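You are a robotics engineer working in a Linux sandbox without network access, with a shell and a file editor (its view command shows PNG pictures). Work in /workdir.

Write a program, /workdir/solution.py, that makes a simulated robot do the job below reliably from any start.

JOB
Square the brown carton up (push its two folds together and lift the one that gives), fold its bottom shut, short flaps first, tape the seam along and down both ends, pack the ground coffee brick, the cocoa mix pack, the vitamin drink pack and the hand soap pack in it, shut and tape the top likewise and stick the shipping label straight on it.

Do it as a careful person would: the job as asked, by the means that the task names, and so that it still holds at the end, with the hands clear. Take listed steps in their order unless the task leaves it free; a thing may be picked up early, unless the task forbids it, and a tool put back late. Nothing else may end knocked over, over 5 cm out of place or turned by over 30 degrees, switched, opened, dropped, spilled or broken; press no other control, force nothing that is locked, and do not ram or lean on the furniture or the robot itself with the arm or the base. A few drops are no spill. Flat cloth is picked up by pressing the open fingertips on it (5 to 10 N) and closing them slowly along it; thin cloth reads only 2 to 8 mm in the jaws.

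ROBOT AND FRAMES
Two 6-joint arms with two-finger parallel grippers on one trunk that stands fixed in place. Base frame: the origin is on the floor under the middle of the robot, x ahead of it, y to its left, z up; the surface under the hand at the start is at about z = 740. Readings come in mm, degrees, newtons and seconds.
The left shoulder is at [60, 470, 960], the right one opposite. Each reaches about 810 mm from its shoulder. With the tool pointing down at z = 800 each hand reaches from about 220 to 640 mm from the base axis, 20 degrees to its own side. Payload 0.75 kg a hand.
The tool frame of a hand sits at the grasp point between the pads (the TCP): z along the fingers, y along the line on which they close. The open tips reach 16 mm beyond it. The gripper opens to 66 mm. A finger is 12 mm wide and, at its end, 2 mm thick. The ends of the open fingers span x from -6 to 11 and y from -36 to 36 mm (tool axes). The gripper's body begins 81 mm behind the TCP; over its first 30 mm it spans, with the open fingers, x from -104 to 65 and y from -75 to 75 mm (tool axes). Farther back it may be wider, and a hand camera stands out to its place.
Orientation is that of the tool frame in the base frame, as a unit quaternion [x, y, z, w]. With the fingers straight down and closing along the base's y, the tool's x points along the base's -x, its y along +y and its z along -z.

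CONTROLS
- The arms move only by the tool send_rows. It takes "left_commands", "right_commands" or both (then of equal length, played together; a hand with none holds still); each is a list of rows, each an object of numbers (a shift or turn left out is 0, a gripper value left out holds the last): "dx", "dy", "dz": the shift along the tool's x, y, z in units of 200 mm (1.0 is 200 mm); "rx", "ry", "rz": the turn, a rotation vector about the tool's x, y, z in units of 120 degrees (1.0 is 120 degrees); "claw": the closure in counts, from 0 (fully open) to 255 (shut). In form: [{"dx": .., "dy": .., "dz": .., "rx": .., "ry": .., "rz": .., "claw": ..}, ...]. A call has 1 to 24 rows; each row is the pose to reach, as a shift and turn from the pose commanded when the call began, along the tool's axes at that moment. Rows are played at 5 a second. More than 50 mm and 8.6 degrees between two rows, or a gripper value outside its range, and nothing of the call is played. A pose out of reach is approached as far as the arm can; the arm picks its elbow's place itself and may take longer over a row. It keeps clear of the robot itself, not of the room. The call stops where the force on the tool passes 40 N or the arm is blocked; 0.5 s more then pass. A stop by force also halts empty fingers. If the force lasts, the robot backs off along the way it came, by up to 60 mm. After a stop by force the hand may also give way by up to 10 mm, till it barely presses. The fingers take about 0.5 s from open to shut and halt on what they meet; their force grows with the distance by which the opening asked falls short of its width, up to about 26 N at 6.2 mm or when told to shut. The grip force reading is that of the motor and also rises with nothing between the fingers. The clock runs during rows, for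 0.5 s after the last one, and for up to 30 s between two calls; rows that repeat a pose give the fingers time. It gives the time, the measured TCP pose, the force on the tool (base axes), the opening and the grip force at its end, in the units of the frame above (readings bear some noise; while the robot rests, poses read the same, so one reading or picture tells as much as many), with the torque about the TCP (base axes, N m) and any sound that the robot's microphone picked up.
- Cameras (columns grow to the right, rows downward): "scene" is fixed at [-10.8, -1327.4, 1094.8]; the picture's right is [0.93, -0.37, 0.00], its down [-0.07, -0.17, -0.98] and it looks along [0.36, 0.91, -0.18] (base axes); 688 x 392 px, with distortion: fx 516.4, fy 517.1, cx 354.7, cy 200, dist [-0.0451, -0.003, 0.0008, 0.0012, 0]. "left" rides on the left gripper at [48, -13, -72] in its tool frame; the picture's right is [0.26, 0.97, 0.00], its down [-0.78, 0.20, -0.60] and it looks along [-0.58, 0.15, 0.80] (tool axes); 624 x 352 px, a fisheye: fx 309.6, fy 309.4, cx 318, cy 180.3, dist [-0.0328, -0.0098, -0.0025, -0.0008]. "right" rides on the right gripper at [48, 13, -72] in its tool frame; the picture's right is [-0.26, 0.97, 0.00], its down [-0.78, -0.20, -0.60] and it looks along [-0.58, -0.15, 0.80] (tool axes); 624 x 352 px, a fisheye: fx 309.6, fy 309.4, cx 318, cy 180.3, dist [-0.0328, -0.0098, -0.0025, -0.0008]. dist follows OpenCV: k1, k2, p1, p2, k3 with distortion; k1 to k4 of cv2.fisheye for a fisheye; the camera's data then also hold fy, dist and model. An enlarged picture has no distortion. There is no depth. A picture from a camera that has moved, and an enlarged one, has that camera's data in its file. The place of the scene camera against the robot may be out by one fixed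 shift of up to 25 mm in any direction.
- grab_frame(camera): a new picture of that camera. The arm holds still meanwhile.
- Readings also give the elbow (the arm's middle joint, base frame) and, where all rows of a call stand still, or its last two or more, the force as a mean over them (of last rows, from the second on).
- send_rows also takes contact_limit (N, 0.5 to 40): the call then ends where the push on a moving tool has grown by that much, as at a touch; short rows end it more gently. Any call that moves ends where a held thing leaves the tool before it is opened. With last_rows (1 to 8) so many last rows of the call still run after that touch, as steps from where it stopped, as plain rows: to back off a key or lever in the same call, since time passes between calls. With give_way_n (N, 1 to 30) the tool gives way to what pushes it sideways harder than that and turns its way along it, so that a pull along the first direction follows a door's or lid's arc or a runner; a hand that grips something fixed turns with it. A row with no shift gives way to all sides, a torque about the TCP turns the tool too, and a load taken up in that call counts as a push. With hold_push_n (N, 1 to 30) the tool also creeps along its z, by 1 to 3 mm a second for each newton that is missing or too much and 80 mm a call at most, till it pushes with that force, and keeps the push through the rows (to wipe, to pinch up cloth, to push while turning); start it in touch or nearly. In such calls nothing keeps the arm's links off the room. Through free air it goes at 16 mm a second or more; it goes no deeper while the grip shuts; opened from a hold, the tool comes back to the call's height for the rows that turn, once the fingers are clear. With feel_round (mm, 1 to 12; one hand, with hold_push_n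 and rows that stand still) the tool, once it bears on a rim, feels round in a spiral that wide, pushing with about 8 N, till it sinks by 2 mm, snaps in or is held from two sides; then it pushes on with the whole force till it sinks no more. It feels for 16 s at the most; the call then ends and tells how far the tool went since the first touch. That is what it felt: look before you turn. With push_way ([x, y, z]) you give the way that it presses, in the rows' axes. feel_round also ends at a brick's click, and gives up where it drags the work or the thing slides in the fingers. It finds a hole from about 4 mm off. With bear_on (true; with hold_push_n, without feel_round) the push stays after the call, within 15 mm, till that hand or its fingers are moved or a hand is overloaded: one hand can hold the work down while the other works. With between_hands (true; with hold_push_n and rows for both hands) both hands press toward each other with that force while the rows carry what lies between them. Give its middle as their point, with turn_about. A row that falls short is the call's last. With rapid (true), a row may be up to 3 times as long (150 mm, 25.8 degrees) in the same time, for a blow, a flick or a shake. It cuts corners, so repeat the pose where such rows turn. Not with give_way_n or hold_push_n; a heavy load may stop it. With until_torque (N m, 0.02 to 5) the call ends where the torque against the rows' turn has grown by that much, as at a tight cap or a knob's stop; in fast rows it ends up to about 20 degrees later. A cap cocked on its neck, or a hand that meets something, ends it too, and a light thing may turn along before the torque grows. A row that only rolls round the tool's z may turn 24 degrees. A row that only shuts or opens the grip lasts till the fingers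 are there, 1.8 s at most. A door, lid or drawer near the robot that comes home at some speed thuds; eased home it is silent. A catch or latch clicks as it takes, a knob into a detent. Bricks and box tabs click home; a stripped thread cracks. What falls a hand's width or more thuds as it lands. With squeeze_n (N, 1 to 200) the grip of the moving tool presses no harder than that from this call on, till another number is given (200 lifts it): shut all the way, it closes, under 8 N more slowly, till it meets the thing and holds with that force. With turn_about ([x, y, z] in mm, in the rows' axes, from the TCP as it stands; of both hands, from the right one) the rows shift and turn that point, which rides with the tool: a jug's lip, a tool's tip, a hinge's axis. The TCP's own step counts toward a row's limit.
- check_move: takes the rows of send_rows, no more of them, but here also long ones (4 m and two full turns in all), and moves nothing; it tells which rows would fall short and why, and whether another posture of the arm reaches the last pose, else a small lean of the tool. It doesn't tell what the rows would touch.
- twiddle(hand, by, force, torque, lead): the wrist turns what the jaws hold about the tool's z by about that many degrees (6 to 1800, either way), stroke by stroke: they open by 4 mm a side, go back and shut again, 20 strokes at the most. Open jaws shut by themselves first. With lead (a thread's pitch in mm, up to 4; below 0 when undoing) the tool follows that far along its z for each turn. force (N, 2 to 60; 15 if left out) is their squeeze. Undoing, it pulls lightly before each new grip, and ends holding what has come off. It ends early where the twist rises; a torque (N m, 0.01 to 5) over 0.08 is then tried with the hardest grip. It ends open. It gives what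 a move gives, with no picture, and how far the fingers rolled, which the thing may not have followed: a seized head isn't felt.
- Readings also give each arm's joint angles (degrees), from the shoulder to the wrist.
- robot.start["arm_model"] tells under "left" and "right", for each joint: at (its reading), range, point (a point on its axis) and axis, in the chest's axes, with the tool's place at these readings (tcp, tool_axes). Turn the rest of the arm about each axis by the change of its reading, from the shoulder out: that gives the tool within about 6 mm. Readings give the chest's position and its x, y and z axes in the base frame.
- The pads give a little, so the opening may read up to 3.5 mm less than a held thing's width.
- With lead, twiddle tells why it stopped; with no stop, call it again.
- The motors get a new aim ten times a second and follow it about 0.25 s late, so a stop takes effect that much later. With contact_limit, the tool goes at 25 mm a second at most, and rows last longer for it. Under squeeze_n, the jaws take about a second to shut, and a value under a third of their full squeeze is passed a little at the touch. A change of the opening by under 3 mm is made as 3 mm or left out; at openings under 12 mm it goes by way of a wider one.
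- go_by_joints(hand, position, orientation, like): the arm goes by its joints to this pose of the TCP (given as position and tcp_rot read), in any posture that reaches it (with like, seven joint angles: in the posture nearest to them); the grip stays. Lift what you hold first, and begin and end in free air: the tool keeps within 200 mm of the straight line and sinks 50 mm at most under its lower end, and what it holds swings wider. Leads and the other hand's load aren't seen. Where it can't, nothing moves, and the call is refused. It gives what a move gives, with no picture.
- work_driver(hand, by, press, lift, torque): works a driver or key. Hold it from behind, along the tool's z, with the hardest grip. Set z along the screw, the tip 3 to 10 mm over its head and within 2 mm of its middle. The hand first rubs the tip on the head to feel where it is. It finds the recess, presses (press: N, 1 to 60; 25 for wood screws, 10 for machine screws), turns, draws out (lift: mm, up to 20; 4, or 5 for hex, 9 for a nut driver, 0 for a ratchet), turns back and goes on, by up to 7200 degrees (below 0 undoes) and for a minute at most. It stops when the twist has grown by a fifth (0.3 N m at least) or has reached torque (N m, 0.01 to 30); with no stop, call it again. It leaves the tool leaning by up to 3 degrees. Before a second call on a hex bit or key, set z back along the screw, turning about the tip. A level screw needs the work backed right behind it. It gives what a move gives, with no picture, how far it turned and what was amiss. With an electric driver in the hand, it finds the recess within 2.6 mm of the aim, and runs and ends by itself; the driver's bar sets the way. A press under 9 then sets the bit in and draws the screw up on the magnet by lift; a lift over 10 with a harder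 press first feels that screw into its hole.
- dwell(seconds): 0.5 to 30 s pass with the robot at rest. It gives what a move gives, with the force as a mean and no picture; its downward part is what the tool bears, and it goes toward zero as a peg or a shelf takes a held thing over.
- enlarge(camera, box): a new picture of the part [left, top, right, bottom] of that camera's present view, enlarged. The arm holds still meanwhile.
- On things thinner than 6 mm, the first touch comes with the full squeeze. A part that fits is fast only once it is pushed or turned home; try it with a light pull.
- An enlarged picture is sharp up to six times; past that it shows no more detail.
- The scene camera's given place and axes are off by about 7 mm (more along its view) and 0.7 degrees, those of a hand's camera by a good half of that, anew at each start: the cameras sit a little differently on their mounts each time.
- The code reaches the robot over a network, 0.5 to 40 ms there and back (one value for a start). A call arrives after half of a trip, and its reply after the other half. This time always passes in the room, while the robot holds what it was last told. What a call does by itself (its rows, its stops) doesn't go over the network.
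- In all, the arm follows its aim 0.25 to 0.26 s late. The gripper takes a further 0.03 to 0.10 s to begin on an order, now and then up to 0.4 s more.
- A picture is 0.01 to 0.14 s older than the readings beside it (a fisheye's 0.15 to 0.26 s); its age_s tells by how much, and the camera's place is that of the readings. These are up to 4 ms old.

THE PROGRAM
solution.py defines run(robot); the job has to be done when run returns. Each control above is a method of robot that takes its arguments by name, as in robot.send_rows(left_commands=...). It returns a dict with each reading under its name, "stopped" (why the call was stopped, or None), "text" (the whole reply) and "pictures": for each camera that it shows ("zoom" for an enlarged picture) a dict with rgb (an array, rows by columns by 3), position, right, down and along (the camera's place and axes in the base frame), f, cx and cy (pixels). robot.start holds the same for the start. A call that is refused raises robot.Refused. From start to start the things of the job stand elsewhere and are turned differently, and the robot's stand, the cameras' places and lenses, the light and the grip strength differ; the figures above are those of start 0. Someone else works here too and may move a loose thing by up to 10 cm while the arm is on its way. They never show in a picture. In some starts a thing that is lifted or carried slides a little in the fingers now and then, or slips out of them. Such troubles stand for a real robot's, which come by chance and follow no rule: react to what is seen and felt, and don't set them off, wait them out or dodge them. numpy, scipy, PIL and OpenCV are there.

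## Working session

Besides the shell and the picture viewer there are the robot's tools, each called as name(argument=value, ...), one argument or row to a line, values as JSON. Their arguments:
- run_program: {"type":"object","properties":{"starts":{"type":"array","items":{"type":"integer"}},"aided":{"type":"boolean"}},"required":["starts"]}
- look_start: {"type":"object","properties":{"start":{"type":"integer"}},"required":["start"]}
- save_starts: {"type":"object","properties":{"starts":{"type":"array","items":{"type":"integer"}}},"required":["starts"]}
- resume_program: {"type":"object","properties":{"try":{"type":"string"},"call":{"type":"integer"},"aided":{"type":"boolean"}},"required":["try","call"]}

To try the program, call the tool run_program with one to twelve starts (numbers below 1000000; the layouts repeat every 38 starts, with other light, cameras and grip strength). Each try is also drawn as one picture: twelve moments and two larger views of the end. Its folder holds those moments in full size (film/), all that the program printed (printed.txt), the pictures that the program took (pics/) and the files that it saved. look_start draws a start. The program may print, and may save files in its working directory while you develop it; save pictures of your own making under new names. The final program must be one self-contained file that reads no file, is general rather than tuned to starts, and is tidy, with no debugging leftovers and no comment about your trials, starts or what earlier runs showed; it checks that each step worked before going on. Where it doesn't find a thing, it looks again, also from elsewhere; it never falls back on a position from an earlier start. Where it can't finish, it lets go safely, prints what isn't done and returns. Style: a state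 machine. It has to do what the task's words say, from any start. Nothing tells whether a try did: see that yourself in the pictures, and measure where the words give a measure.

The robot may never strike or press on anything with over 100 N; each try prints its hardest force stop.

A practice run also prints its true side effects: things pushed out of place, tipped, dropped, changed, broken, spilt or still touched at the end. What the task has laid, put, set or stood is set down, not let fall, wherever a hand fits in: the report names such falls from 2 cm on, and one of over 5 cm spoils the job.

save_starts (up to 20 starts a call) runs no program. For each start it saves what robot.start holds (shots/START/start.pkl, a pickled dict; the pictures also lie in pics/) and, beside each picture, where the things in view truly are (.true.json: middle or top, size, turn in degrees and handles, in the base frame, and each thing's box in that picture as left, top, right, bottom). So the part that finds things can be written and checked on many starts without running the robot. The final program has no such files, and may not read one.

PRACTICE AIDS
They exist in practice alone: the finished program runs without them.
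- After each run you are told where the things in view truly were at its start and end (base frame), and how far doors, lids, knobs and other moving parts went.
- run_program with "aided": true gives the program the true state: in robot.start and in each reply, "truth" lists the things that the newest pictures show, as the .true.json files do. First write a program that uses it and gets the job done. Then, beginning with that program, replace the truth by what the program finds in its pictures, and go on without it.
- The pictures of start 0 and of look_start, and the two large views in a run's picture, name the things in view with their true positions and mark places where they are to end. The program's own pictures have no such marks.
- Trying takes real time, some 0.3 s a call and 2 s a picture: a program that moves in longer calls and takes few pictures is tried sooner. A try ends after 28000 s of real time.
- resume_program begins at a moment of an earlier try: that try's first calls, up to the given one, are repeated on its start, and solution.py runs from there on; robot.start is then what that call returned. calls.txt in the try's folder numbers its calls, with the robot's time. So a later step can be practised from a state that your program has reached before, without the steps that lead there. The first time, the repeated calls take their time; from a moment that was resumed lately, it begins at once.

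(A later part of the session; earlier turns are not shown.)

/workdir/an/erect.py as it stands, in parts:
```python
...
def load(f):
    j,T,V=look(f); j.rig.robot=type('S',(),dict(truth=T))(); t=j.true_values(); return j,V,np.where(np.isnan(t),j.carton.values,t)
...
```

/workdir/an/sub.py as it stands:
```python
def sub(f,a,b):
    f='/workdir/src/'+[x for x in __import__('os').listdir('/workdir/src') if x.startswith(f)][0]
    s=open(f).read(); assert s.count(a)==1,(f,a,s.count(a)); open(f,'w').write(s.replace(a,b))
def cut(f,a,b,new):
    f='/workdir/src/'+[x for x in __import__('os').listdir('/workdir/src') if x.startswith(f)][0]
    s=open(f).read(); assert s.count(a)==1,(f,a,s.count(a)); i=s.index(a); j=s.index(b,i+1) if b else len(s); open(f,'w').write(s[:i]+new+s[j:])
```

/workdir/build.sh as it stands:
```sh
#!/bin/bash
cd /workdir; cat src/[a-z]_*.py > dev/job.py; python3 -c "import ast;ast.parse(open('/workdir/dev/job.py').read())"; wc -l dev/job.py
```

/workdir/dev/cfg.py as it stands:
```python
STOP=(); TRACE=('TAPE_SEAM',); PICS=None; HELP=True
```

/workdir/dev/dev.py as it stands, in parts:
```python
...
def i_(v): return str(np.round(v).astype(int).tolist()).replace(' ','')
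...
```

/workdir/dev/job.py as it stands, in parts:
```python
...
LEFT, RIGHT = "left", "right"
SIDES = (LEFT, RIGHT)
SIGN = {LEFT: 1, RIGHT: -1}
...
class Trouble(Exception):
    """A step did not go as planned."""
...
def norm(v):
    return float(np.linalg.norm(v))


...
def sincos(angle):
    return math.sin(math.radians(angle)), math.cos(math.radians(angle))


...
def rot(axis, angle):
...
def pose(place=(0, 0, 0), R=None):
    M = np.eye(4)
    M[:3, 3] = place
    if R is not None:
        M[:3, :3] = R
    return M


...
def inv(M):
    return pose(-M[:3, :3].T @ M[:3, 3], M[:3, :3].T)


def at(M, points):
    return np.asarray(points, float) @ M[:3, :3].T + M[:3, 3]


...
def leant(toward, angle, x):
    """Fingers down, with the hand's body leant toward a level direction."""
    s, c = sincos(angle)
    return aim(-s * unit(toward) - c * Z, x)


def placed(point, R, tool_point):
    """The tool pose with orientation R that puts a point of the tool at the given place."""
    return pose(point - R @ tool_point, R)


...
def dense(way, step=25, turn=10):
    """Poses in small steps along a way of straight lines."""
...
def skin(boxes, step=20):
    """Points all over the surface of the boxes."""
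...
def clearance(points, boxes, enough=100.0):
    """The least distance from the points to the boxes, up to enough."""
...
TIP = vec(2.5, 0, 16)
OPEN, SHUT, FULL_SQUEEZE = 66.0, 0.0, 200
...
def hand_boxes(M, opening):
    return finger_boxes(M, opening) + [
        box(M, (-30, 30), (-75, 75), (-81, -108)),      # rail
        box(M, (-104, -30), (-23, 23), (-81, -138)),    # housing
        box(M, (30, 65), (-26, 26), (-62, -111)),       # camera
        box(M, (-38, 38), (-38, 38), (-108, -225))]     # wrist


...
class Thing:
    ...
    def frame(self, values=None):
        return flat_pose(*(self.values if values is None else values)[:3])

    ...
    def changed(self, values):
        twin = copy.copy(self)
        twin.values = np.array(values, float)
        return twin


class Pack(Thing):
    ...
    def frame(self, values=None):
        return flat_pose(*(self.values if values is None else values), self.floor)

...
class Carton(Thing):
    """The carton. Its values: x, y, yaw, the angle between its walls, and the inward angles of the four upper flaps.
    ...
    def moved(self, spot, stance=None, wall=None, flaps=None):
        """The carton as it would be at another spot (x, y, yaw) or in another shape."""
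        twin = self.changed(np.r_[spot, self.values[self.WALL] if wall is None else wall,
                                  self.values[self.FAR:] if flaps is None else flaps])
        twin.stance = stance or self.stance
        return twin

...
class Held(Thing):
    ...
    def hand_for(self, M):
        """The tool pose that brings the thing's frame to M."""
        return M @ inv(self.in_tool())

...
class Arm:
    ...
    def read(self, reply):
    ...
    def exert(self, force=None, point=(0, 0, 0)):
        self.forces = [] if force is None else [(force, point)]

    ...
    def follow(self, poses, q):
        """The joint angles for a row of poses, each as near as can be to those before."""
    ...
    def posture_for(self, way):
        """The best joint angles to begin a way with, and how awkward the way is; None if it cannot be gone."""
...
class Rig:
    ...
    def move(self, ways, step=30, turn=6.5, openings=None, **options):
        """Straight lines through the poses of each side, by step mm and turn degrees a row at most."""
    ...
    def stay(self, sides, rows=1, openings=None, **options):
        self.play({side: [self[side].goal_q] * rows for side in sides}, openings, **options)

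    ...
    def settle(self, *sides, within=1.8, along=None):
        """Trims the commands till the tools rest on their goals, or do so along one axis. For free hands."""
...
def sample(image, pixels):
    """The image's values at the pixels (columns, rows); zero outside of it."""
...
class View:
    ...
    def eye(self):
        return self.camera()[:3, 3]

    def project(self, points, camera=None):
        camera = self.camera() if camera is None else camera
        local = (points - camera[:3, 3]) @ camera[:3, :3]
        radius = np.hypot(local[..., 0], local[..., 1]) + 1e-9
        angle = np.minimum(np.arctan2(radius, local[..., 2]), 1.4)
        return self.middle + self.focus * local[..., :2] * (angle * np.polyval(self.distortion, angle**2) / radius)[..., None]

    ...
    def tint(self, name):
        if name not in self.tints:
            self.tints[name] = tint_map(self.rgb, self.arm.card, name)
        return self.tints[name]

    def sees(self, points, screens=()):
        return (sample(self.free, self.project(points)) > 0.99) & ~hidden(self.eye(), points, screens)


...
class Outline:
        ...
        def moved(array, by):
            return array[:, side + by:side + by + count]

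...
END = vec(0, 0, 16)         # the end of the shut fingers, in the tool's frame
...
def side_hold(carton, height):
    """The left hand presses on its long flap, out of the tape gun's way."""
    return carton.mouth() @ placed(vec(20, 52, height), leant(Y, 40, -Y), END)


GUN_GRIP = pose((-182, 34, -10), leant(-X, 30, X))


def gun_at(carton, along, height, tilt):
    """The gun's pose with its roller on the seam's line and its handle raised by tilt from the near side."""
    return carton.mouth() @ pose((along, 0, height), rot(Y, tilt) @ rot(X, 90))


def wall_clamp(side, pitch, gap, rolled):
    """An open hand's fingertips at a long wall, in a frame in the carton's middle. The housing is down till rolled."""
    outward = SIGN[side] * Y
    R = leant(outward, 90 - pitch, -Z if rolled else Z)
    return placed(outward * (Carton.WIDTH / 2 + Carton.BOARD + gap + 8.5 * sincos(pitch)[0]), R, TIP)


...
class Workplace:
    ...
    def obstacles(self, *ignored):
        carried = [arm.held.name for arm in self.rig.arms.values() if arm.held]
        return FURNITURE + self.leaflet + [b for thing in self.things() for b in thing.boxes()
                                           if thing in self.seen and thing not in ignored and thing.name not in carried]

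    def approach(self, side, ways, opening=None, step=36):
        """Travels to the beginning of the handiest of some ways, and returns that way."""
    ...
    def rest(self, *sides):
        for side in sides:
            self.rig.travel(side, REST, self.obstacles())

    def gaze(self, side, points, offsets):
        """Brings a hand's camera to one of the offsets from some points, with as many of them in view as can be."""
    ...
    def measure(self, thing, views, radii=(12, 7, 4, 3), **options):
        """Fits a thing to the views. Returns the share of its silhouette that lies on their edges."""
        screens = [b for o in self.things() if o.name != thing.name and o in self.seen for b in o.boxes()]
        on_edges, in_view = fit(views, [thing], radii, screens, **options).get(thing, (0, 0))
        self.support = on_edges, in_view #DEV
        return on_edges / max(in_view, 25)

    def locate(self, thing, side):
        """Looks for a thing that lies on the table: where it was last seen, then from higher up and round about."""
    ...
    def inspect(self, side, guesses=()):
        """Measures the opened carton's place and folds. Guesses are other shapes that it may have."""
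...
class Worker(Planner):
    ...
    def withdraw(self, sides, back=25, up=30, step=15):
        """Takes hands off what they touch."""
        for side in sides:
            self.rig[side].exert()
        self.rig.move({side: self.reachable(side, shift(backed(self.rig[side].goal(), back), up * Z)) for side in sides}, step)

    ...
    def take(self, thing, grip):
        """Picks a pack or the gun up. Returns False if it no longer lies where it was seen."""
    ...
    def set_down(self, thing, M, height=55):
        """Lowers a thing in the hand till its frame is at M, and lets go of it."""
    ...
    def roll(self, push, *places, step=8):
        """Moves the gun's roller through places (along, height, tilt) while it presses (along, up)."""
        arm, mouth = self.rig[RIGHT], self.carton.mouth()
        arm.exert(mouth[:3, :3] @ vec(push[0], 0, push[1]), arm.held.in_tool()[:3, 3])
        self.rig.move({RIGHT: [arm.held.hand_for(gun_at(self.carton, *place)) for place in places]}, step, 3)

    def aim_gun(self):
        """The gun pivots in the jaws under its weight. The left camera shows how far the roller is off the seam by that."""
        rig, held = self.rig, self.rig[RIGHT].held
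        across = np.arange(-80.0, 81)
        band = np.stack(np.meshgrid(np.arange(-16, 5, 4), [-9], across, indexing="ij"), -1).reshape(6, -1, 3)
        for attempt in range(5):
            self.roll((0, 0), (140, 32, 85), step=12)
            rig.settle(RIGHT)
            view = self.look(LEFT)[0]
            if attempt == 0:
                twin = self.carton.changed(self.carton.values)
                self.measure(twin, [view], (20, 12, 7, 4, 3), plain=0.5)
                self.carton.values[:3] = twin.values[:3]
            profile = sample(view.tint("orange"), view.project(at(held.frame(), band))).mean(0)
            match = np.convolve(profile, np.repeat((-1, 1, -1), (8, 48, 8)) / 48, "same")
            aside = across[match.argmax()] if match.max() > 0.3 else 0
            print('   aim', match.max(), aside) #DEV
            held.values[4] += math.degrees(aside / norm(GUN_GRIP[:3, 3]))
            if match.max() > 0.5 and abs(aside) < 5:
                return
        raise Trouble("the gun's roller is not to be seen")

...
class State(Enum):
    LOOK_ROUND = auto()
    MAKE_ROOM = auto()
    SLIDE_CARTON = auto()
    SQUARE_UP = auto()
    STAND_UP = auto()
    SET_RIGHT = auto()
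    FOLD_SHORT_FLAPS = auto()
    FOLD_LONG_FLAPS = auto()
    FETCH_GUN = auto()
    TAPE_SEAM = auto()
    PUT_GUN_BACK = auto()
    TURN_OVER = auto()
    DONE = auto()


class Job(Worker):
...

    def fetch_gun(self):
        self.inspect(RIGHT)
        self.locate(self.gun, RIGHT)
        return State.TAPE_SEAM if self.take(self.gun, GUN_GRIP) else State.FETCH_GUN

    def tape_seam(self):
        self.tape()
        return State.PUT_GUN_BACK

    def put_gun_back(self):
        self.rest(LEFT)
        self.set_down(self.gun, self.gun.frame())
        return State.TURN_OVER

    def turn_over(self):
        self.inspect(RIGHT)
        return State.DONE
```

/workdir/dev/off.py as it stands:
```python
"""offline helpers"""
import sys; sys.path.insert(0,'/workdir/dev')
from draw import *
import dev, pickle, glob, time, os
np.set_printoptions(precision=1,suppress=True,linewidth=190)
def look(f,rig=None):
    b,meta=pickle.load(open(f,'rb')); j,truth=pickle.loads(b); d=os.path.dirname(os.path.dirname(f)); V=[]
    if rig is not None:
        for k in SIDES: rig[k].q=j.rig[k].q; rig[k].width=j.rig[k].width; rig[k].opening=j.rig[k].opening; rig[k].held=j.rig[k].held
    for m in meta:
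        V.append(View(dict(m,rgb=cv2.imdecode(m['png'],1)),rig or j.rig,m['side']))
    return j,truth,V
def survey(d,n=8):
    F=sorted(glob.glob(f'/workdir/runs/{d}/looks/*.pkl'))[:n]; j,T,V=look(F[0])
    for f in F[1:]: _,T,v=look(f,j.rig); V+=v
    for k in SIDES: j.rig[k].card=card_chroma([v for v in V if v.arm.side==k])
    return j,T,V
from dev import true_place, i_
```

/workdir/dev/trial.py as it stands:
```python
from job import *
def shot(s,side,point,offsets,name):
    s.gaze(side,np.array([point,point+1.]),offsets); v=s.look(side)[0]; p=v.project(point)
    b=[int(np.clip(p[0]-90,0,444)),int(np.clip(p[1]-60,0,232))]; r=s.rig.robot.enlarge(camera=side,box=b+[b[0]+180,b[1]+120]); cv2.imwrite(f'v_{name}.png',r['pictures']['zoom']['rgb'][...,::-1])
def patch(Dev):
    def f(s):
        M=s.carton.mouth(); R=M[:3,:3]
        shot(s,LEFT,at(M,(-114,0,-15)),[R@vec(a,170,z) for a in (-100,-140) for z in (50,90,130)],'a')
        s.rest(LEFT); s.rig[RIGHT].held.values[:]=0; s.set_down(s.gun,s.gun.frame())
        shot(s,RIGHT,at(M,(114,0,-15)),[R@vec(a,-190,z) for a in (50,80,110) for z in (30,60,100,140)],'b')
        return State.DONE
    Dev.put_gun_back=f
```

View /workdir/pics/s.png

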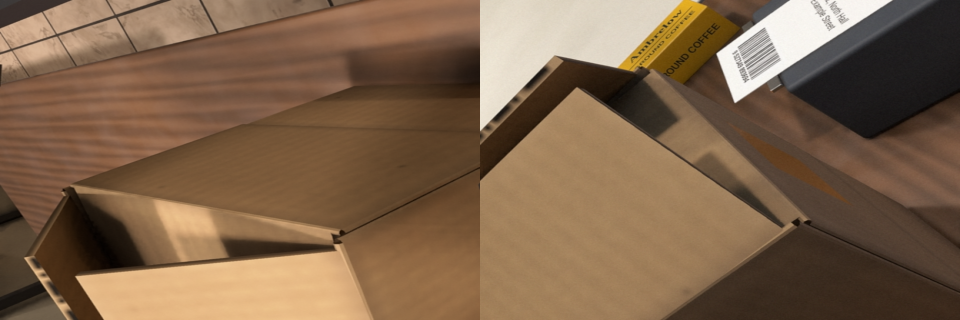

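```bash
cd /workdir
python - <<'E'
import sys; sys.path.insert(0,'an')
from sub import *
cut('h',"    def aim_gun(self):",None,'''    def aim_gun(self, place):
        """The gun pivots in the jaws. The left camera shows how far the roller is off the seam by that."""
        rig, held = self.rig, self.rig[RIGHT].held
        across = np.arange(-80.0, 81)
        band = np.stack(np.meshgrid(np.arange(-16, 5, 4), [-9], across, indexing="ij"), -1).reshape(6, -1, 3)
        for _ in range(5):
            self.roll((0, 0), place, step=10)
            rig.settle(RIGHT, within=3)
            view = self.look(LEFT)[0]
            profile = sample(view.tint("orange"), view.project(at(held.frame(), band))).mean(0)
            match = np.convolve(profile, np.repeat((-1, 1, -1), (8, 48, 8)) / 48, "same")
            aside = across[match.argmax()] if match.max() > 0.3 else 0
            print('   aim', match.max(), aside) #DEV
            held.values[4] += math.degrees(aside / norm(GUN_GRIP[:3, 3]))
            if match.max() > 0.5 and abs(aside) < 6:
                return
        raise Trouble("the gun's roller is not to be seen")

    def tape_far_end(self):
        """Draws the tape up the far wall and onto the flaps, which the left hand holds down."""
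        rig, carton, held = self.rig, self.carton, self.rig[RIGHT].held
        twin = carton.changed(carton.values)
        self.measure(twin, self.look(LEFT), (20, 12, 7, 4, 3), plain=0.5)
        carton.values[:3] = twin.values[:3]
        held.values[4] = -8
        self.approach(RIGHT, [[held.hand_for(gun_at(carton, *place)) for place in TAPE_WAY]], step=24)
        self.aim_gun((140, 32, 85))
        self.roll((0, 0), (145, 0, 85), (145, -48, 85), step=15)
        rig.settle(RIGHT, within=3)
        self.roll((-4, 0), (121, -48, 85), step=6)
        self.roll((-4, 1), (121, 8, 85), (120, 30, 85), step=6)
        self.aim_gun((98, 32, 84))
        self.roll((-1, -4), (92, 12, 83), (65, 10, 82), step=6)
        held.taken = held.taken @ pose((at(inv(carton.mouth()), held.frame()[:3, 3])[2] - 13) * X)

    def tape_near_end(self):
        """The left hand steps aside. The roller goes over the near edge, presses it, and goes down the wall."""
        rig, carton = self.rig, self.carton
        self.withdraw([LEFT], 25, 25)
        way = self.approach(LEFT, [[side_hold(carton, 30), side_hold(carton, 3)]], SHUT)
        rig[LEFT].exert(-9 * Z, END)
        rig.move({LEFT: way[1]}, 7)
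        self.roll((-1, -4), (0, 9, 77), (-112, 9, 68), step=10)
        self.roll((-1, -2), (-128, 9, 66), step=4)
        self.roll((0, 0), (-142, 6, 62), (-140, -5, 44), step=7)
        self.roll((3, 0), (-123, -5, 42), step=6)
        self.roll((0, 0), (-138, -5, 40), (-138, -13, 38), step=8)
        self.roll((4, 0), (-121, -13, 37), step=6)
        self.roll((4, -1), (-121, -50, 36), step=5)
        self.roll((4, 0), (-124, -50, 58), step=5)
        self.roll((0, 0), (-150, -45, 50), (-155, 80, 50), step=15)
        self.withdraw([LEFT], 40, 30)

    def tape_shares(self):
        """How much of the tape's three stretches the right camera finds in place."""
        mouth, shares = self.carton.mouth(), []
        legs = {end: at(mouth, [(end * 114, v, z) for v in (-8, 0, 8) for z in range(-36, -11, 4)]) for end in (1, -1)}
        seam = at(mouth, [(a, v, 2) for v in (-8, 8) for a in range(-100, 101, 10)])
        for points, offsets in ((legs[1], itertools.product((80, 120), [-190], (40, 90, 140))),
                                (legs[-1], itertools.product((-90, -140), [-170], (90, 140, 190))),
                                (seam, itertools.product((-120, 0), (-120, -200), [280]))):
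            self.gaze(RIGHT, points, [mouth[:3, :3] @ offset for offset in offsets])
            view = self.look(RIGHT)[0]
            shares.append(sample(view.tint("orange"), view.project(points[view.sees(points)])).mean())
        print('   tape', shares) #DEV
        return shares

    def half_turn(self):
        """Both hands press on the long walls, lift the carton, roll it over and set it on its taped bottom."""
        rig, carton = self.rig, self.carton
        turned = carton.moved(carton.values[:3], "upright", 180 - carton.values[Carton.WALL], [0] * 4)
        for sense in (-1, 1):
            ways = {side: half_turn_way(carton, side, sense) for side in SIDES}
            if all(rig[side].posture_for(way) for side, way in ways.items()):
                break
        for side in SIDES:
            self.approach(side, [ways[side]], OPEN)
        rig.settle(*SIDES)
        rig.move({side: way[1] for side, way in ways.items()}, 8)
        for side in SIDES:
            rig[side].exert(-8 * SIGN[side] * carton.mouth()[:3, 1], TIP)
        rig.stay(SIDES, 2)
        rig.move({side: way[2:4] for side, way in ways.items()}, 12, 4)
        rig.move({side: way[4:-3] for side, way in ways.items()}, 12, 5)
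        rig.move({side: way[-3:-1] for side, way in ways.items()}, 7, 4)
        carton.stance, carton.values = turned.stance, turned.values
        for side in SIDES:
            rig[side].exert()
        rig.move({side: way[-1] for side, way in ways.items()}, 10)
''')
sub('e','''def gun_at(''','''TAPE_WAY = ((150, 40, 85), (145, -48, 85), (120, 30, 85), (0, 13, 77), (-130, 13, 66), (-125, -50, 36))


def gun_at(''')
sub('e','leant(-X, 30, X))\n\n\nTAPE_WAY','leant(-X, 30, X))\nTAPE_WAY')
cut('e',"def wall_clamp(",None,'''def half_turn_way(carton, side, sense):
    """An open hand's fingertips come to a long wall, lift the carton, roll it over, set it down and leave."""
    outward = SIGN[side] * Y

    def clamp(height, roll, pitch, gap=0):
        tip = outward * (Carton.WIDTH / 2 + Carton.BOARD + gap + 8.5 * abs(sincos(pitch)[0]))
        return carton.frame() @ pose(height * Z, rot(Y, sense * roll)) @ placed(tip, leant(outward, 90 - pitch, Z), TIP)

    return [clamp(95, 0, 35, 25), clamp(95, 0, 35), clamp(150, 0, 35), clamp(215, 0, 0)] + \\
        [clamp(215, roll, 0) for roll in range(30, 181, 30)] + \\
        [clamp(130, 180, -25), clamp(81, 180, -25), clamp(90, 180, -25, 35)]
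''')
cut('i',"    def fetch_gun(self):",None,'''    def fetch_gun(self):
        self.inspect(RIGHT)
        self.locate(self.gun, RIGHT)
        return State.TAPE_SEAM if self.take(self.gun, GUN_GRIP) else State.FETCH_GUN

    def tape_seam(self):
        self.tape_far_end()
        self.tape_near_end()
        return State.PUT_GUN_BACK

    def put_gun_back(self):
        self.rest(LEFT)
        self.rig[RIGHT].held.values[:] = 0
        self.set_down(self.gun, self.gun.frame())
        return State.CHECK_TAPE

    def check_tape(self):
        self.inspect(RIGHT)
        self.tape_shares()
        return State.TURN_OVER

    def turn_over(self):
        self.half_turn()
        self.rest(LEFT)
        self.inspect(RIGHT)
        return State.DONE
''')
sub('i',"    TURN_OVER = auto()\n","    CHECK_TAPE = auto()\n    TURN_OVER = auto()\n")
s=open('dev/trial.py').read(); open('dev/trial.py','w').write(s[:s.index('def patch')])
E
./build.sh; echo "STOP=(); TRACE=('TAPE_SEAM','TURN_OVER'); PICS=None; HELP=True" > dev/cfg.py
python - <<'E'
import sys; sys.path.insert(0,'/workdir/dev')
from off import *
j,T=pickle.load(open('/workdir/runs/076_start13/ck/0323_PUT_GUN_BACK_t575.pkl','rb'))
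for spot in (j.carton.values[:3],(375,-65,-18),(345,-95,-11),(405,-110,-32)):
  c=j.carton.moved(spot)
  for sense in (-1,1):
    for k in SIDES:
        w=half_turn_way(c,k,sense); f=j.rig[k].posture_for(w)
        print(i_(spot),sense,k,f and (round(f[0]),[i_(q) for q in j.rig[k].follow(dense(w),f[1])[::22]]), round(min(clearance(at(M,skin(hand_boxes(np.eye(4),OPEN))),j.obstacles(j.carton)) for M in dense(w))))
E
```

```text
2070 dev/job.py
[398,-85,-14] -1 left (45, ['[35,44,81,69,56,65]', '[34,44,81,102,75,-69]']) 28
[398,-85,-14] -1 right (99, ['[22,19,134,102,43,32]', '[20,18,135,120,75,-99]']) 57
[398,-85,-14] 1 left (119, ['[35,44,81,-111,-55,-115]', '[34,44,83,-78,-74,-10]']) 28
[398,-85,-14] 1 right (106, ['[22,19,134,-78,-43,-148]', '[21,18,136,-59,-75,-39]']) 57
[375,-65,-18] -1 left (44, ['[33,43,85,68,59,62]', '[32,43,85,99,79,-55]']) 33
[375,-65,-18] -1 right (169, ['[30,16,140,119,39,24]', '[29,16,141,133,73,-90]']) 52
[375,-65,-18] 1 left (122, ['[33,43,85,-112,-58,-118]', '[33,42,86,-81,-79,-26]']) 33
[375,-65,-18] 1 right (158, ['[30,16,140,-61,-39,-156]', '[30,15,142,-46,-73,-60]']) 52
[345,-95,-11] -1 left (48, ['[40,37,96,79,47,58]', '[39,37,97,110,71,-72]']) 57
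[345,-95,-11] -1 right (155, ['[22,15,143,104,45,26]', '[20,14,144,118,78,-110]']) 49
[345,-95,-11] 1 left (117, ['[40,37,96,-101,-46,-122]', '[39,36,98,-69,-70,-12]']) 57
[345,-95,-11] 1 right (139, ['[22,15,143,-76,-45,-154]', '[21,14,144,-61,-78,-50]']) 49
[405,-110,-32] -1 left None 1
[405,-110,-32] -1 right None 39
[405,-110,-32] 1 left None 1
[405,-110,-32] 1 right (238, ['[31,12,148,-39,-37,-167]', '[31,12,149,-30,-73,-68]']) 39
```

```bash
cd /workdir && ls && wc -l src/*.py && cat src/h_skills.py
```

```text
an
build.sh
dev
dry.py
pics
runs
sh.sh
sheet.py
shots
showtrue.py
solution.py
src
start0
vs.sh
  281 src/a_geometry.py
  217 src/b_things.py
  317 src/c_rig.py
  355 src/d_sight.py
  113 src/e_ways.py
  144 src/f_job.py
  159 src/g_plan.py
  339 src/h_skills.py
  145 src/i_job.py
 2070 total


# ---------------------------------------------------------------------------------------------
# Handling
# ---------------------------------------------------------------------------------------------

class Worker(Planner):
    """The pieces of handwork that the job is made of."""

    def withdraw(self, sides, back=25, up=30, step=15):
        """Takes hands off what they touch."""
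        for side in sides:
            self.rig[side].exert()
        self.rig.move({side: self.reachable(side, shift(backed(self.rig[side].goal(), back), up * Z)) for side in sides}, step)

    def reachable(self, side, M):
        """M, or, if the arm would be stretched there, a pose that is nearer to the shoulder."""
        return shift(M, max(0, reach(side, M) - 585) * 1.1 * toward_shoulder(side, M[:3, 3]))

    def drag(self, options, force):
        """Presses the shut fingers on something and slides it along, each hand by the handiest of its ways."""
        rig = self.rig
        ways = {side: self.approach(side, [[shift(way[0], 25 * Z)] + way for way in options[side]], SHUT)[1:]
                for side in options}
        rig.settle(*ways)
        rig.move({side: way[0] for side, way in ways.items()}, 9)
        for side in ways:
            rig[side].exert(-force * Z, EDGE)
        rig.stay(ways)
        rig.move({side: way[1:] for side, way in ways.items()}, 13)
        self.withdraw(ways, 0, 35)

    def nudge(self, pack):
        side, way = self.nudge_plan(pack)
        self.rest(other(side))
        self.drag({side: [way]}, 6)
        pack.values[:2] += (way[1] - way[0])[:2, 3]
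        if side == RIGHT:
            self.rest(RIGHT)

    def take(self, thing, grip):
        """Picks a pack or the gun up. Returns False if it no longer lies where it was seen."""
        rig, side, last = self.rig, thing.hand, thing.values.copy()
        self.approach(side, [[backed(thing.frame() @ grip, 50), thing.frame() @ grip]], thing.opening)
        if self.measure(thing, self.look(side), (14, 8, 4, 3)) < FITS or norm(thing.values - last) > 12:
            thing.values = last
            return False
        M = thing.frame() @ grip
        rig.move({side: backed(M, 27)}, 15)
        rig.settle(side)
        rig.move({side: M}, 9)
        miss = at(inv(rig[side].tool()), M[:3, 3]) * (1, 0, 1)
        rig.grip(side, SHUT, squeeze_n=thing.squeeze)
        if not thing.thickness - 6 < rig[side].width < thing.thickness + 3:
            raise Trouble(f"the {thing.name} is not in the jaws")
        rig[side].held = Held(thing, rig[side], pose(miss) @ inv(grip))
        rig.move({side: self.reachable(side, shift(M, 55 * Z))}, 10)
        return True

    def set_down(self, thing, M, height=55):
        """Lowers a thing in the hand till its frame is at M, and lets go of it."""
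        rig, side = self.rig, thing.hand
        held = rig[side].held
        self.approach(side, [[shift(held.hand_for(M), height * Z), held.hand_for(M)]], step=28)
        rig.settle(side)
        if self.measure(held, self.look(side), (12, 7, 4, 3)) < FITS:
            held.values[:] = 0
        rig.move({side: shift(held.hand_for(M), 15 * Z)}, 15)
        rig.settle(side)
        rig.move({side: shift(held.hand_for(M), -Z)}, 6)
        thing.values = vec(*held.frame()[:2, 3], yaw_of(held.frame()))
        rig[side].held = None
        rig.grip(side, thing.opening, 3, squeeze_n=FULL_SQUEEZE)
        self.withdraw([side], 50, 0)

    def meet_folds(self, wall, higher):
        """Brings the fingertips to the lying carton's two folds. At a flat one, the table tells the height."""
        rig, carton = self.rig, self.carton

        def hands(gap, height=0.0):
            return {LEFT: shift(fixed_fold_stop(carton, wall, gap), height * Z),
                    RIGHT: shift(rising_fold_push(carton, wall, gap), height * Z)}

        for side in SIDES:
            later = [M for hand, M in squaring_ways(carton) if hand == side]
            self.approach(side, [[hands(16, 30)[side], hands(0)[side]] + later[1:]], SHUT)
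        rig.move(hands(10, 7), 12)
        rig.settle(*SIDES)
        if carton.stance == "flat":
            for side in SIDES:
                rig[side].exert(-3 * Z, EDGE)
            rig.move({LEFT: hands(6)[LEFT], RIGHT: hands(6, -4.5)[RIGHT]}, 4)
            higher += rig[RIGHT].lag()[2] - 1.5
            rig[RIGHT].exert()
            rig.move({RIGHT: hands(5, higher)[RIGHT]}, 3)
            rig.settle(RIGHT, within=0.8, along=Z)
        rig.move({LEFT: hands(0)[LEFT], RIGHT: hands(0, higher)[RIGHT]}, 3)

    def push_open(self, first):
        """Pushes the folds together and lifts the one that gives, till the walls stand upright."""
        rig, carton = self.rig, self.carton

        def squeeze(wall, share=1.0):
            push = share * np.interp(wall, (7, 14, 25, 45, 90), (16, 13, 9, 5, 3)) * carton.frame()[:3, 0]
            rig[LEFT].exert(push - np.interp(wall, (25, 62), (3, 0)) * Z, EDGE)
            rig[RIGHT].exert(-push - np.interp(wall, (45, 90), (0, 8)) * Z, EDGE)

        def apart():
            return norm(at(rig[LEFT].tool(), EDGE) - at(rig[RIGHT].tool(), EDGE))

        def go(*walls, step=7):
            rig.move({LEFT: [fixed_fold_stop(carton, wall) for wall in walls],
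                      RIGHT: [rising_fold_push(carton, wall) for wall in walls]}, step)

        for share in (0.5, 1):
            squeeze(first, share)
            rig.stay(SIDES, 2)
        before = apart()
        for wall in (wall for wall in (7, 14, 25, 35, 45, 54, 62, 69, 75, 83, 90) if wall > first + 3):
            squeeze(wall)
            go(wall)
            if wall == 35 and first < 10 and apart() > before - 7:
                go(20, 4, step=12)
                raise Trouble("the carton did not open")
        carton.stance, carton.values[Carton.WALL] = "tube", 90

    def lean_over(self):
        """Leans the walls over as far as they go, so that they spring back to about square."""
        rig, carton = self.rig, self.carton
        rig[LEFT].exert()
        rig[RIGHT].exert(-10 * Z - 2 * carton.frame()[:3, 0], EDGE)
        rig.move({LEFT: fixed_fold_stop(carton, 90, 35), RIGHT: rising_fold_push(carton, 96)}, 12)
        self.rest(LEFT)
        rig.move({RIGHT: [rising_fold_push(carton, wall) for wall in (105, 115, 125, 137)]}, 11)
        rig[RIGHT].exert(-4 * Z, EDGE)
        rig.move({RIGHT: [rising_fold_push(carton, wall) for wall in (125, 112, 100, 90)]}, 11)
        rig[RIGHT].exert()
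        rig.move({RIGHT: [shift(rising_fold_push(carton, 85, gap), up * Z) for gap, up in ((3, 4), (14, 14), (30, 45))]}, 7)
        carton.values[Carton.WALL] = 84

    def pinch(self, poses):
        """Shuts the jaws on flaps, and moves the hands to where the flaps lie flat in the jaws."""
        self.rig.stay(poses, 2, dict.fromkeys(poses, SHUT), squeeze_n=FULL_SQUEEZE)
        self.rig.move(poses, 7)
        for side in poses:
            if not 0.8 < self.rig[side].width < 8:
                raise Trouble(f"the {side} hand has no flap in its jaws")

    def quarter_turn(self):
        """Lifts the lying tube by its upper bottom flap, and stands it on its top flaps."""
        rig, carton, arm = self.rig, self.carton, self.rig[RIGHT]
        standing = carton.moved(self.closing_spot, "upturned", flaps=(0, 0, 0, -8))
        pinches = [[flap_pinch(carton, Carton.LEFT_FLAP, angle, -20, 54 * Z, leant(-X, lean, -X)) for angle in (0, -20)]
                   for lean in (20, 10, 30)]
        way = self.approach(RIGHT, [[shift(backed(M, 48), 8 * Z), backed(M, 30), M, bent, shift(bent, 65 * Z)]
                                    for M, bent in pinches], 50)
        end = standing.flap(Carton.RIGHT_FLAP, -10) @ inv(carton.flap(Carton.LEFT_FLAP, -20)) @ way[3]
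        rig.move({RIGHT: way[1:3]}, 12)
        self.pinch({RIGHT: way[3]})
        arm.held = Held(standing, arm, inv(end) @ standing.frame())
        rig.move({RIGHT: way[4]}, 12)
        self.approach(RIGHT, [[shift(end, 45 * Z), end]], step=24)
        rig.settle(RIGHT)
        rig.move({RIGHT: [shift(end, 15 * Z), shift(end, -2 * Z)]}, 7)
        carton.stance, carton.values = standing.stance, standing.values
        rig.grip(RIGHT, 44, 3)
        arm.held = None
        self.withdraw([RIGHT], 60, 0)

    def spread_at(self, spot):
        """Takes the standing carton by both long flaps, draws it to a spot, trues it up and spreads those flaps."""
        rig, carton = self.rig, self.carton
        stages = [carton.moved(carton.values[:3] + share * (spot - carton.values[:3])) for share in np.linspace(0, 1, 5)]
        stages += [carton.moved(spot, wall=wall) for wall in (90 + 10 * np.sign(90 - carton.values[Carton.WALL]), 90)]
        ways = {}
        for side in SIDES:
            angle = min(carton.values[Carton.LONG_FLAP[side]], -14)
            ways[side] = [long_flap_pinch(carton, side)] + [long_flap_pinch(stage, side, angle) for stage in stages]
            ways[side] += [long_flap_pinch(stages[-1], side, spread) for spread in (-45, -60, -75, -55, -36)]
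            self.approach(side, [[backed(ways[side][0], 50)] + ways[side]], 44)
        rig.settle(*SIDES)
        rig.move({side: way[0] for side, way in ways.items()}, 12)
        self.pinch({side: way[1] for side, way in ways.items()})
        rig.move({side: way[2:] for side, way in ways.items()}, 12)
        carton.values = np.r_[spot, 90, carton.values[Carton.FAR:Carton.LEFT_FLAP], -35, -35]
        rig.stay(SIDES, 3, dict.fromkeys(SIDES, 40))
        self.withdraw(SIDES, 55, 0)

    def fold_short(self, flap):
        """Bends a short flap inward in the jaws, then presses it well past level so that it stays low."""
        rig, carton, arm = self.rig, self.carton, self.rig[RIGHT]
        first = max(carton.values[flap], 8)
        start = short_flap_pinch(carton, flap, carton.values[flap])
        bends = [short_flap_pinch(carton, flap, angle) for angle in np.linspace(first, 60, 4)]
        stages = np.array([(61, 58, 14), (61, 58, 14), (64, 57, 16), (68, 55, 20), (72, 51, 26), (76, 45, 33), (81, 37, 40),
                           (87, 28, 46), (94, 19, 50), (102, 13, 50), (110, 8, 50), (117, 6, 50), (124, 5, 50), (124, 5, 50)])
        presses = [short_flap_press(carton, flap, *stage) for stage in stages]
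        leaves = [shift(short_flap_press(carton, flap, bend, 5, 50), up * Z) for bend, up in ((100, 10), (90, 105))]
        self.approach(RIGHT, [[backed(start, 45), start] + bends + presses], 60)
        rig.move({RIGHT: start}, 12)
        self.pinch({RIGHT: bends[0]})
        rig.move({RIGHT: bends[1:]}, 8)
        arm.exert(-3 * Z, END)
        rig.play({RIGHT: arm.follow(presses, arm.goal_q)}, {RIGHT: list(stages[:, 2])})
        arm.exert()
        rig.move({RIGHT: leaves}, 15)
        carton.values[flap] = 75

    def fold_long(self, side):
        """Pushes a long flap down from outside, and keeps it down."""
        rig, carton, flap = self.rig, self.carton, Carton.LONG_FLAP[side]
        outward = SIGN[side] * carton.mouth()[:3, 1]
        way = [long_flap_push(carton, side, angle) for angle in np.linspace(carton.values[flap] - 6, 90, 9)]
        self.approach(side, [[shift(way[0], 30 * outward)] + way], SHUT)
        rig.move({side: way[:-3]}, 8)
        rig[side].exert(-4 * Z - 3 * outward, END)
        rig.move({side: way[-3:-1]}, 6)
        rig[side].exert(-9 * Z, END)
        rig.move({side: way[-1]}, 5)
        carton.values[flap] = 90

    def hold_shorts(self):
        rig, carton = self.rig, self.carton
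        way = self.approach(LEFT, [short_flaps_hold(carton)], OPEN)
        rig.move({LEFT: way[1]}, 14)
        for force, M in ((4, way[2]), (8, way[3])):
            rig[LEFT].exert(-force * Z, END)
            rig.move({LEFT: M}, 6)
        carton.values[[Carton.FAR, Carton.NEAR]] = 95

    def span_seam(self):
        """The left hand takes over holding both long flaps down."""
        rig, carton = self.rig, self.carton
        rig[LEFT].exert()
        rig.move({LEFT: shift(rig[LEFT].goal(), 15 * carton.mouth()[:3, 1] + 75 * Z)}, 12)
        carton.values[Carton.LEFT_FLAP] = 50
        way = self.approach(LEFT, [[seam_span(carton, height) for height in (75, 55, 3)]], OPEN)
        rig.move({LEFT: way[1]}, 12)
        rig[LEFT].exert(-10 * Z, END)
        rig.move({LEFT: way[2]}, 7)
        carton.values[Carton.LEFT_FLAP] = 90
        rig[RIGHT].exert()
        rig.move({RIGHT: shift(rig[RIGHT].goal(), -70 * carton.mouth()[:3, 1] + 70 * Z)}, 18)

    def roll(self, push, *places, step=8):
        """Moves the gun's roller through places (along, height, tilt) while it presses (along, up)."""
        arm, mouth = self.rig[RIGHT], self.carton.mouth()
        arm.exert(mouth[:3, :3] @ vec(push[0], 0, push[1]), arm.held.in_tool()[:3, 3])
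        self.rig.move({RIGHT: [arm.held.hand_for(gun_at(self.carton, *place)) for place in places]}, step, 3)

    def aim_gun(self, place):
        """The gun pivots in the jaws. The left camera shows how far the roller is off the seam by that."""
        rig, held = self.rig, self.rig[RIGHT].held
        across = np.arange(-80.0, 81)
        band = np.stack(np.meshgrid(np.arange(-16, 5, 4), [-9], across, indexing="ij"), -1).reshape(6, -1, 3)
        for _ in range(5):
            self.roll((0, 0), place, step=10)
            rig.settle(RIGHT, within=3)
            view = self.look(LEFT)[0]
            profile = sample(view.tint("orange"), view.project(at(held.frame(), band))).mean(0)
            match = np.convolve(profile, np.repeat((-1, 1, -1), (8, 48, 8)) / 48, "same")
            aside = across[match.argmax()] if match.max() > 0.3 else 0
            print('   aim', match.max(), aside) #DEV
            held.values[4] += math.degrees(aside / norm(GUN_GRIP[:3, 3]))
            if match.max() > 0.5 and abs(aside) < 6:
                return
        raise Trouble("the gun's roller is not to be seen")

    def tape_far_end(self):
        """Draws the tape up the far wall and onto the flaps, which the left hand holds down."""
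        rig, carton, held = self.rig, self.carton, self.rig[RIGHT].held
        twin = carton.changed(carton.values)
        self.measure(twin, self.look(LEFT), (20, 12, 7, 4, 3), plain=0.5)
        carton.values[:3] = twin.values[:3]
        held.values[4] = -8
        self.approach(RIGHT, [[held.hand_for(gun_at(carton, *place)) for place in TAPE_WAY]], step=24)
        self.aim_gun((140, 32, 85))
        self.roll((0, 0), (145, 0, 85), (145, -48, 85), step=15)
        rig.settle(RIGHT, within=3)
        self.roll((-4, 0), (121, -48, 85), step=6)
        self.roll((-4, 1), (121, 8, 85), (120, 30, 85), step=6)
        self.aim_gun((98, 32, 84))
        self.roll((-1, -4), (92, 12, 83), (65, 10, 82), step=6)
        held.taken = held.taken @ pose((at(inv(carton.mouth()), held.frame()[:3, 3])[2] - 13) * X)

    def tape_near_end(self):
        """The left hand steps aside. The roller goes over the near edge, presses it, and goes down the wall."""
        rig, carton = self.rig, self.carton
        self.withdraw([LEFT], 25, 25)
        way = self.approach(LEFT, [[side_hold(carton, 30), side_hold(carton, 3)]], SHUT)
        rig[LEFT].exert(-9 * Z, END)
        rig.move({LEFT: way[1]}, 7)
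        self.roll((-1, -4), (0, 9, 77), (-112, 9, 68), step=10)
        self.roll((-1, -2), (-128, 9, 66), step=4)
        self.roll((0, 0), (-142, 6, 62), (-140, -5, 44), step=7)
        self.roll((3, 0), (-123, -5, 42), step=6)
        self.roll((0, 0), (-138, -5, 40), (-138, -13, 38), step=8)
        self.roll((4, 0), (-121, -13, 37), step=6)
        self.roll((4, -1), (-121, -50, 36), step=5)
        self.roll((4, 0), (-124, -50, 58), step=5)
        self.roll((0, 0), (-150, -45, 50), (-155, 80, 50), step=15)
        self.withdraw([LEFT], 40, 30)

    def tape_shares(self):
        """How much of the tape's three stretches the right camera finds in place."""
        mouth, shares = self.carton.mouth(), []
        legs = {end: at(mouth, [(end * 114, v, z) for v in (-8, 0, 8) for z in range(-36, -11, 4)]) for end in (1, -1)}
        seam = at(mouth, [(a, v, 2) for v in (-8, 8) for a in range(-100, 101, 10)])
        for points, offsets in ((legs[1], itertools.product((80, 120), [-190], (40, 90, 140))),
                                (legs[-1], itertools.product((-90, -140), [-170], (90, 140, 190))),
                                (seam, itertools.product((-120, 0), (-120, -200), [280]))):
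            self.gaze(RIGHT, points, [mouth[:3, :3] @ offset for offset in offsets])
            view = self.look(RIGHT)[0]
            shares.append(sample(view.tint("orange"), view.project(points[view.sees(points)])).mean())
        print('   tape', shares) #DEV
        return shares

    def half_turn(self):
        """Both hands press on the long walls, lift the carton, roll it over and set it on its taped bottom."""
        rig, carton = self.rig, self.carton
        turned = carton.moved(carton.values[:3], "upright", 180 - carton.values[Carton.WALL], [0] * 4)
        for sense in (-1, 1):
            ways = {side: half_turn_way(carton, side, sense) for side in SIDES}
            if all(rig[side].posture_for(way) for side, way in ways.items()):
                break
        for side in SIDES:
            self.approach(side, [ways[side]], OPEN)
        rig.settle(*SIDES)
        rig.move({side: way[1] for side, way in ways.items()}, 8)
        for side in SIDES:
            rig[side].exert(-8 * SIGN[side] * carton.mouth()[:3, 1], TIP)
        rig.stay(SIDES, 2)
        rig.move({side: way[2:4] for side, way in ways.items()}, 12, 4)
        rig.move({side: way[4:-3] for side, way in ways.items()}, 12, 5)
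        rig.move({side: way[-3:-1] for side, way in ways.items()}, 7, 4)
        carton.stance, carton.values = turned.stance, turned.values
        for side in SIDES:
            rig[side].exert()
        rig.move({side: way[-1] for side, way in ways.items()}, 10)
```

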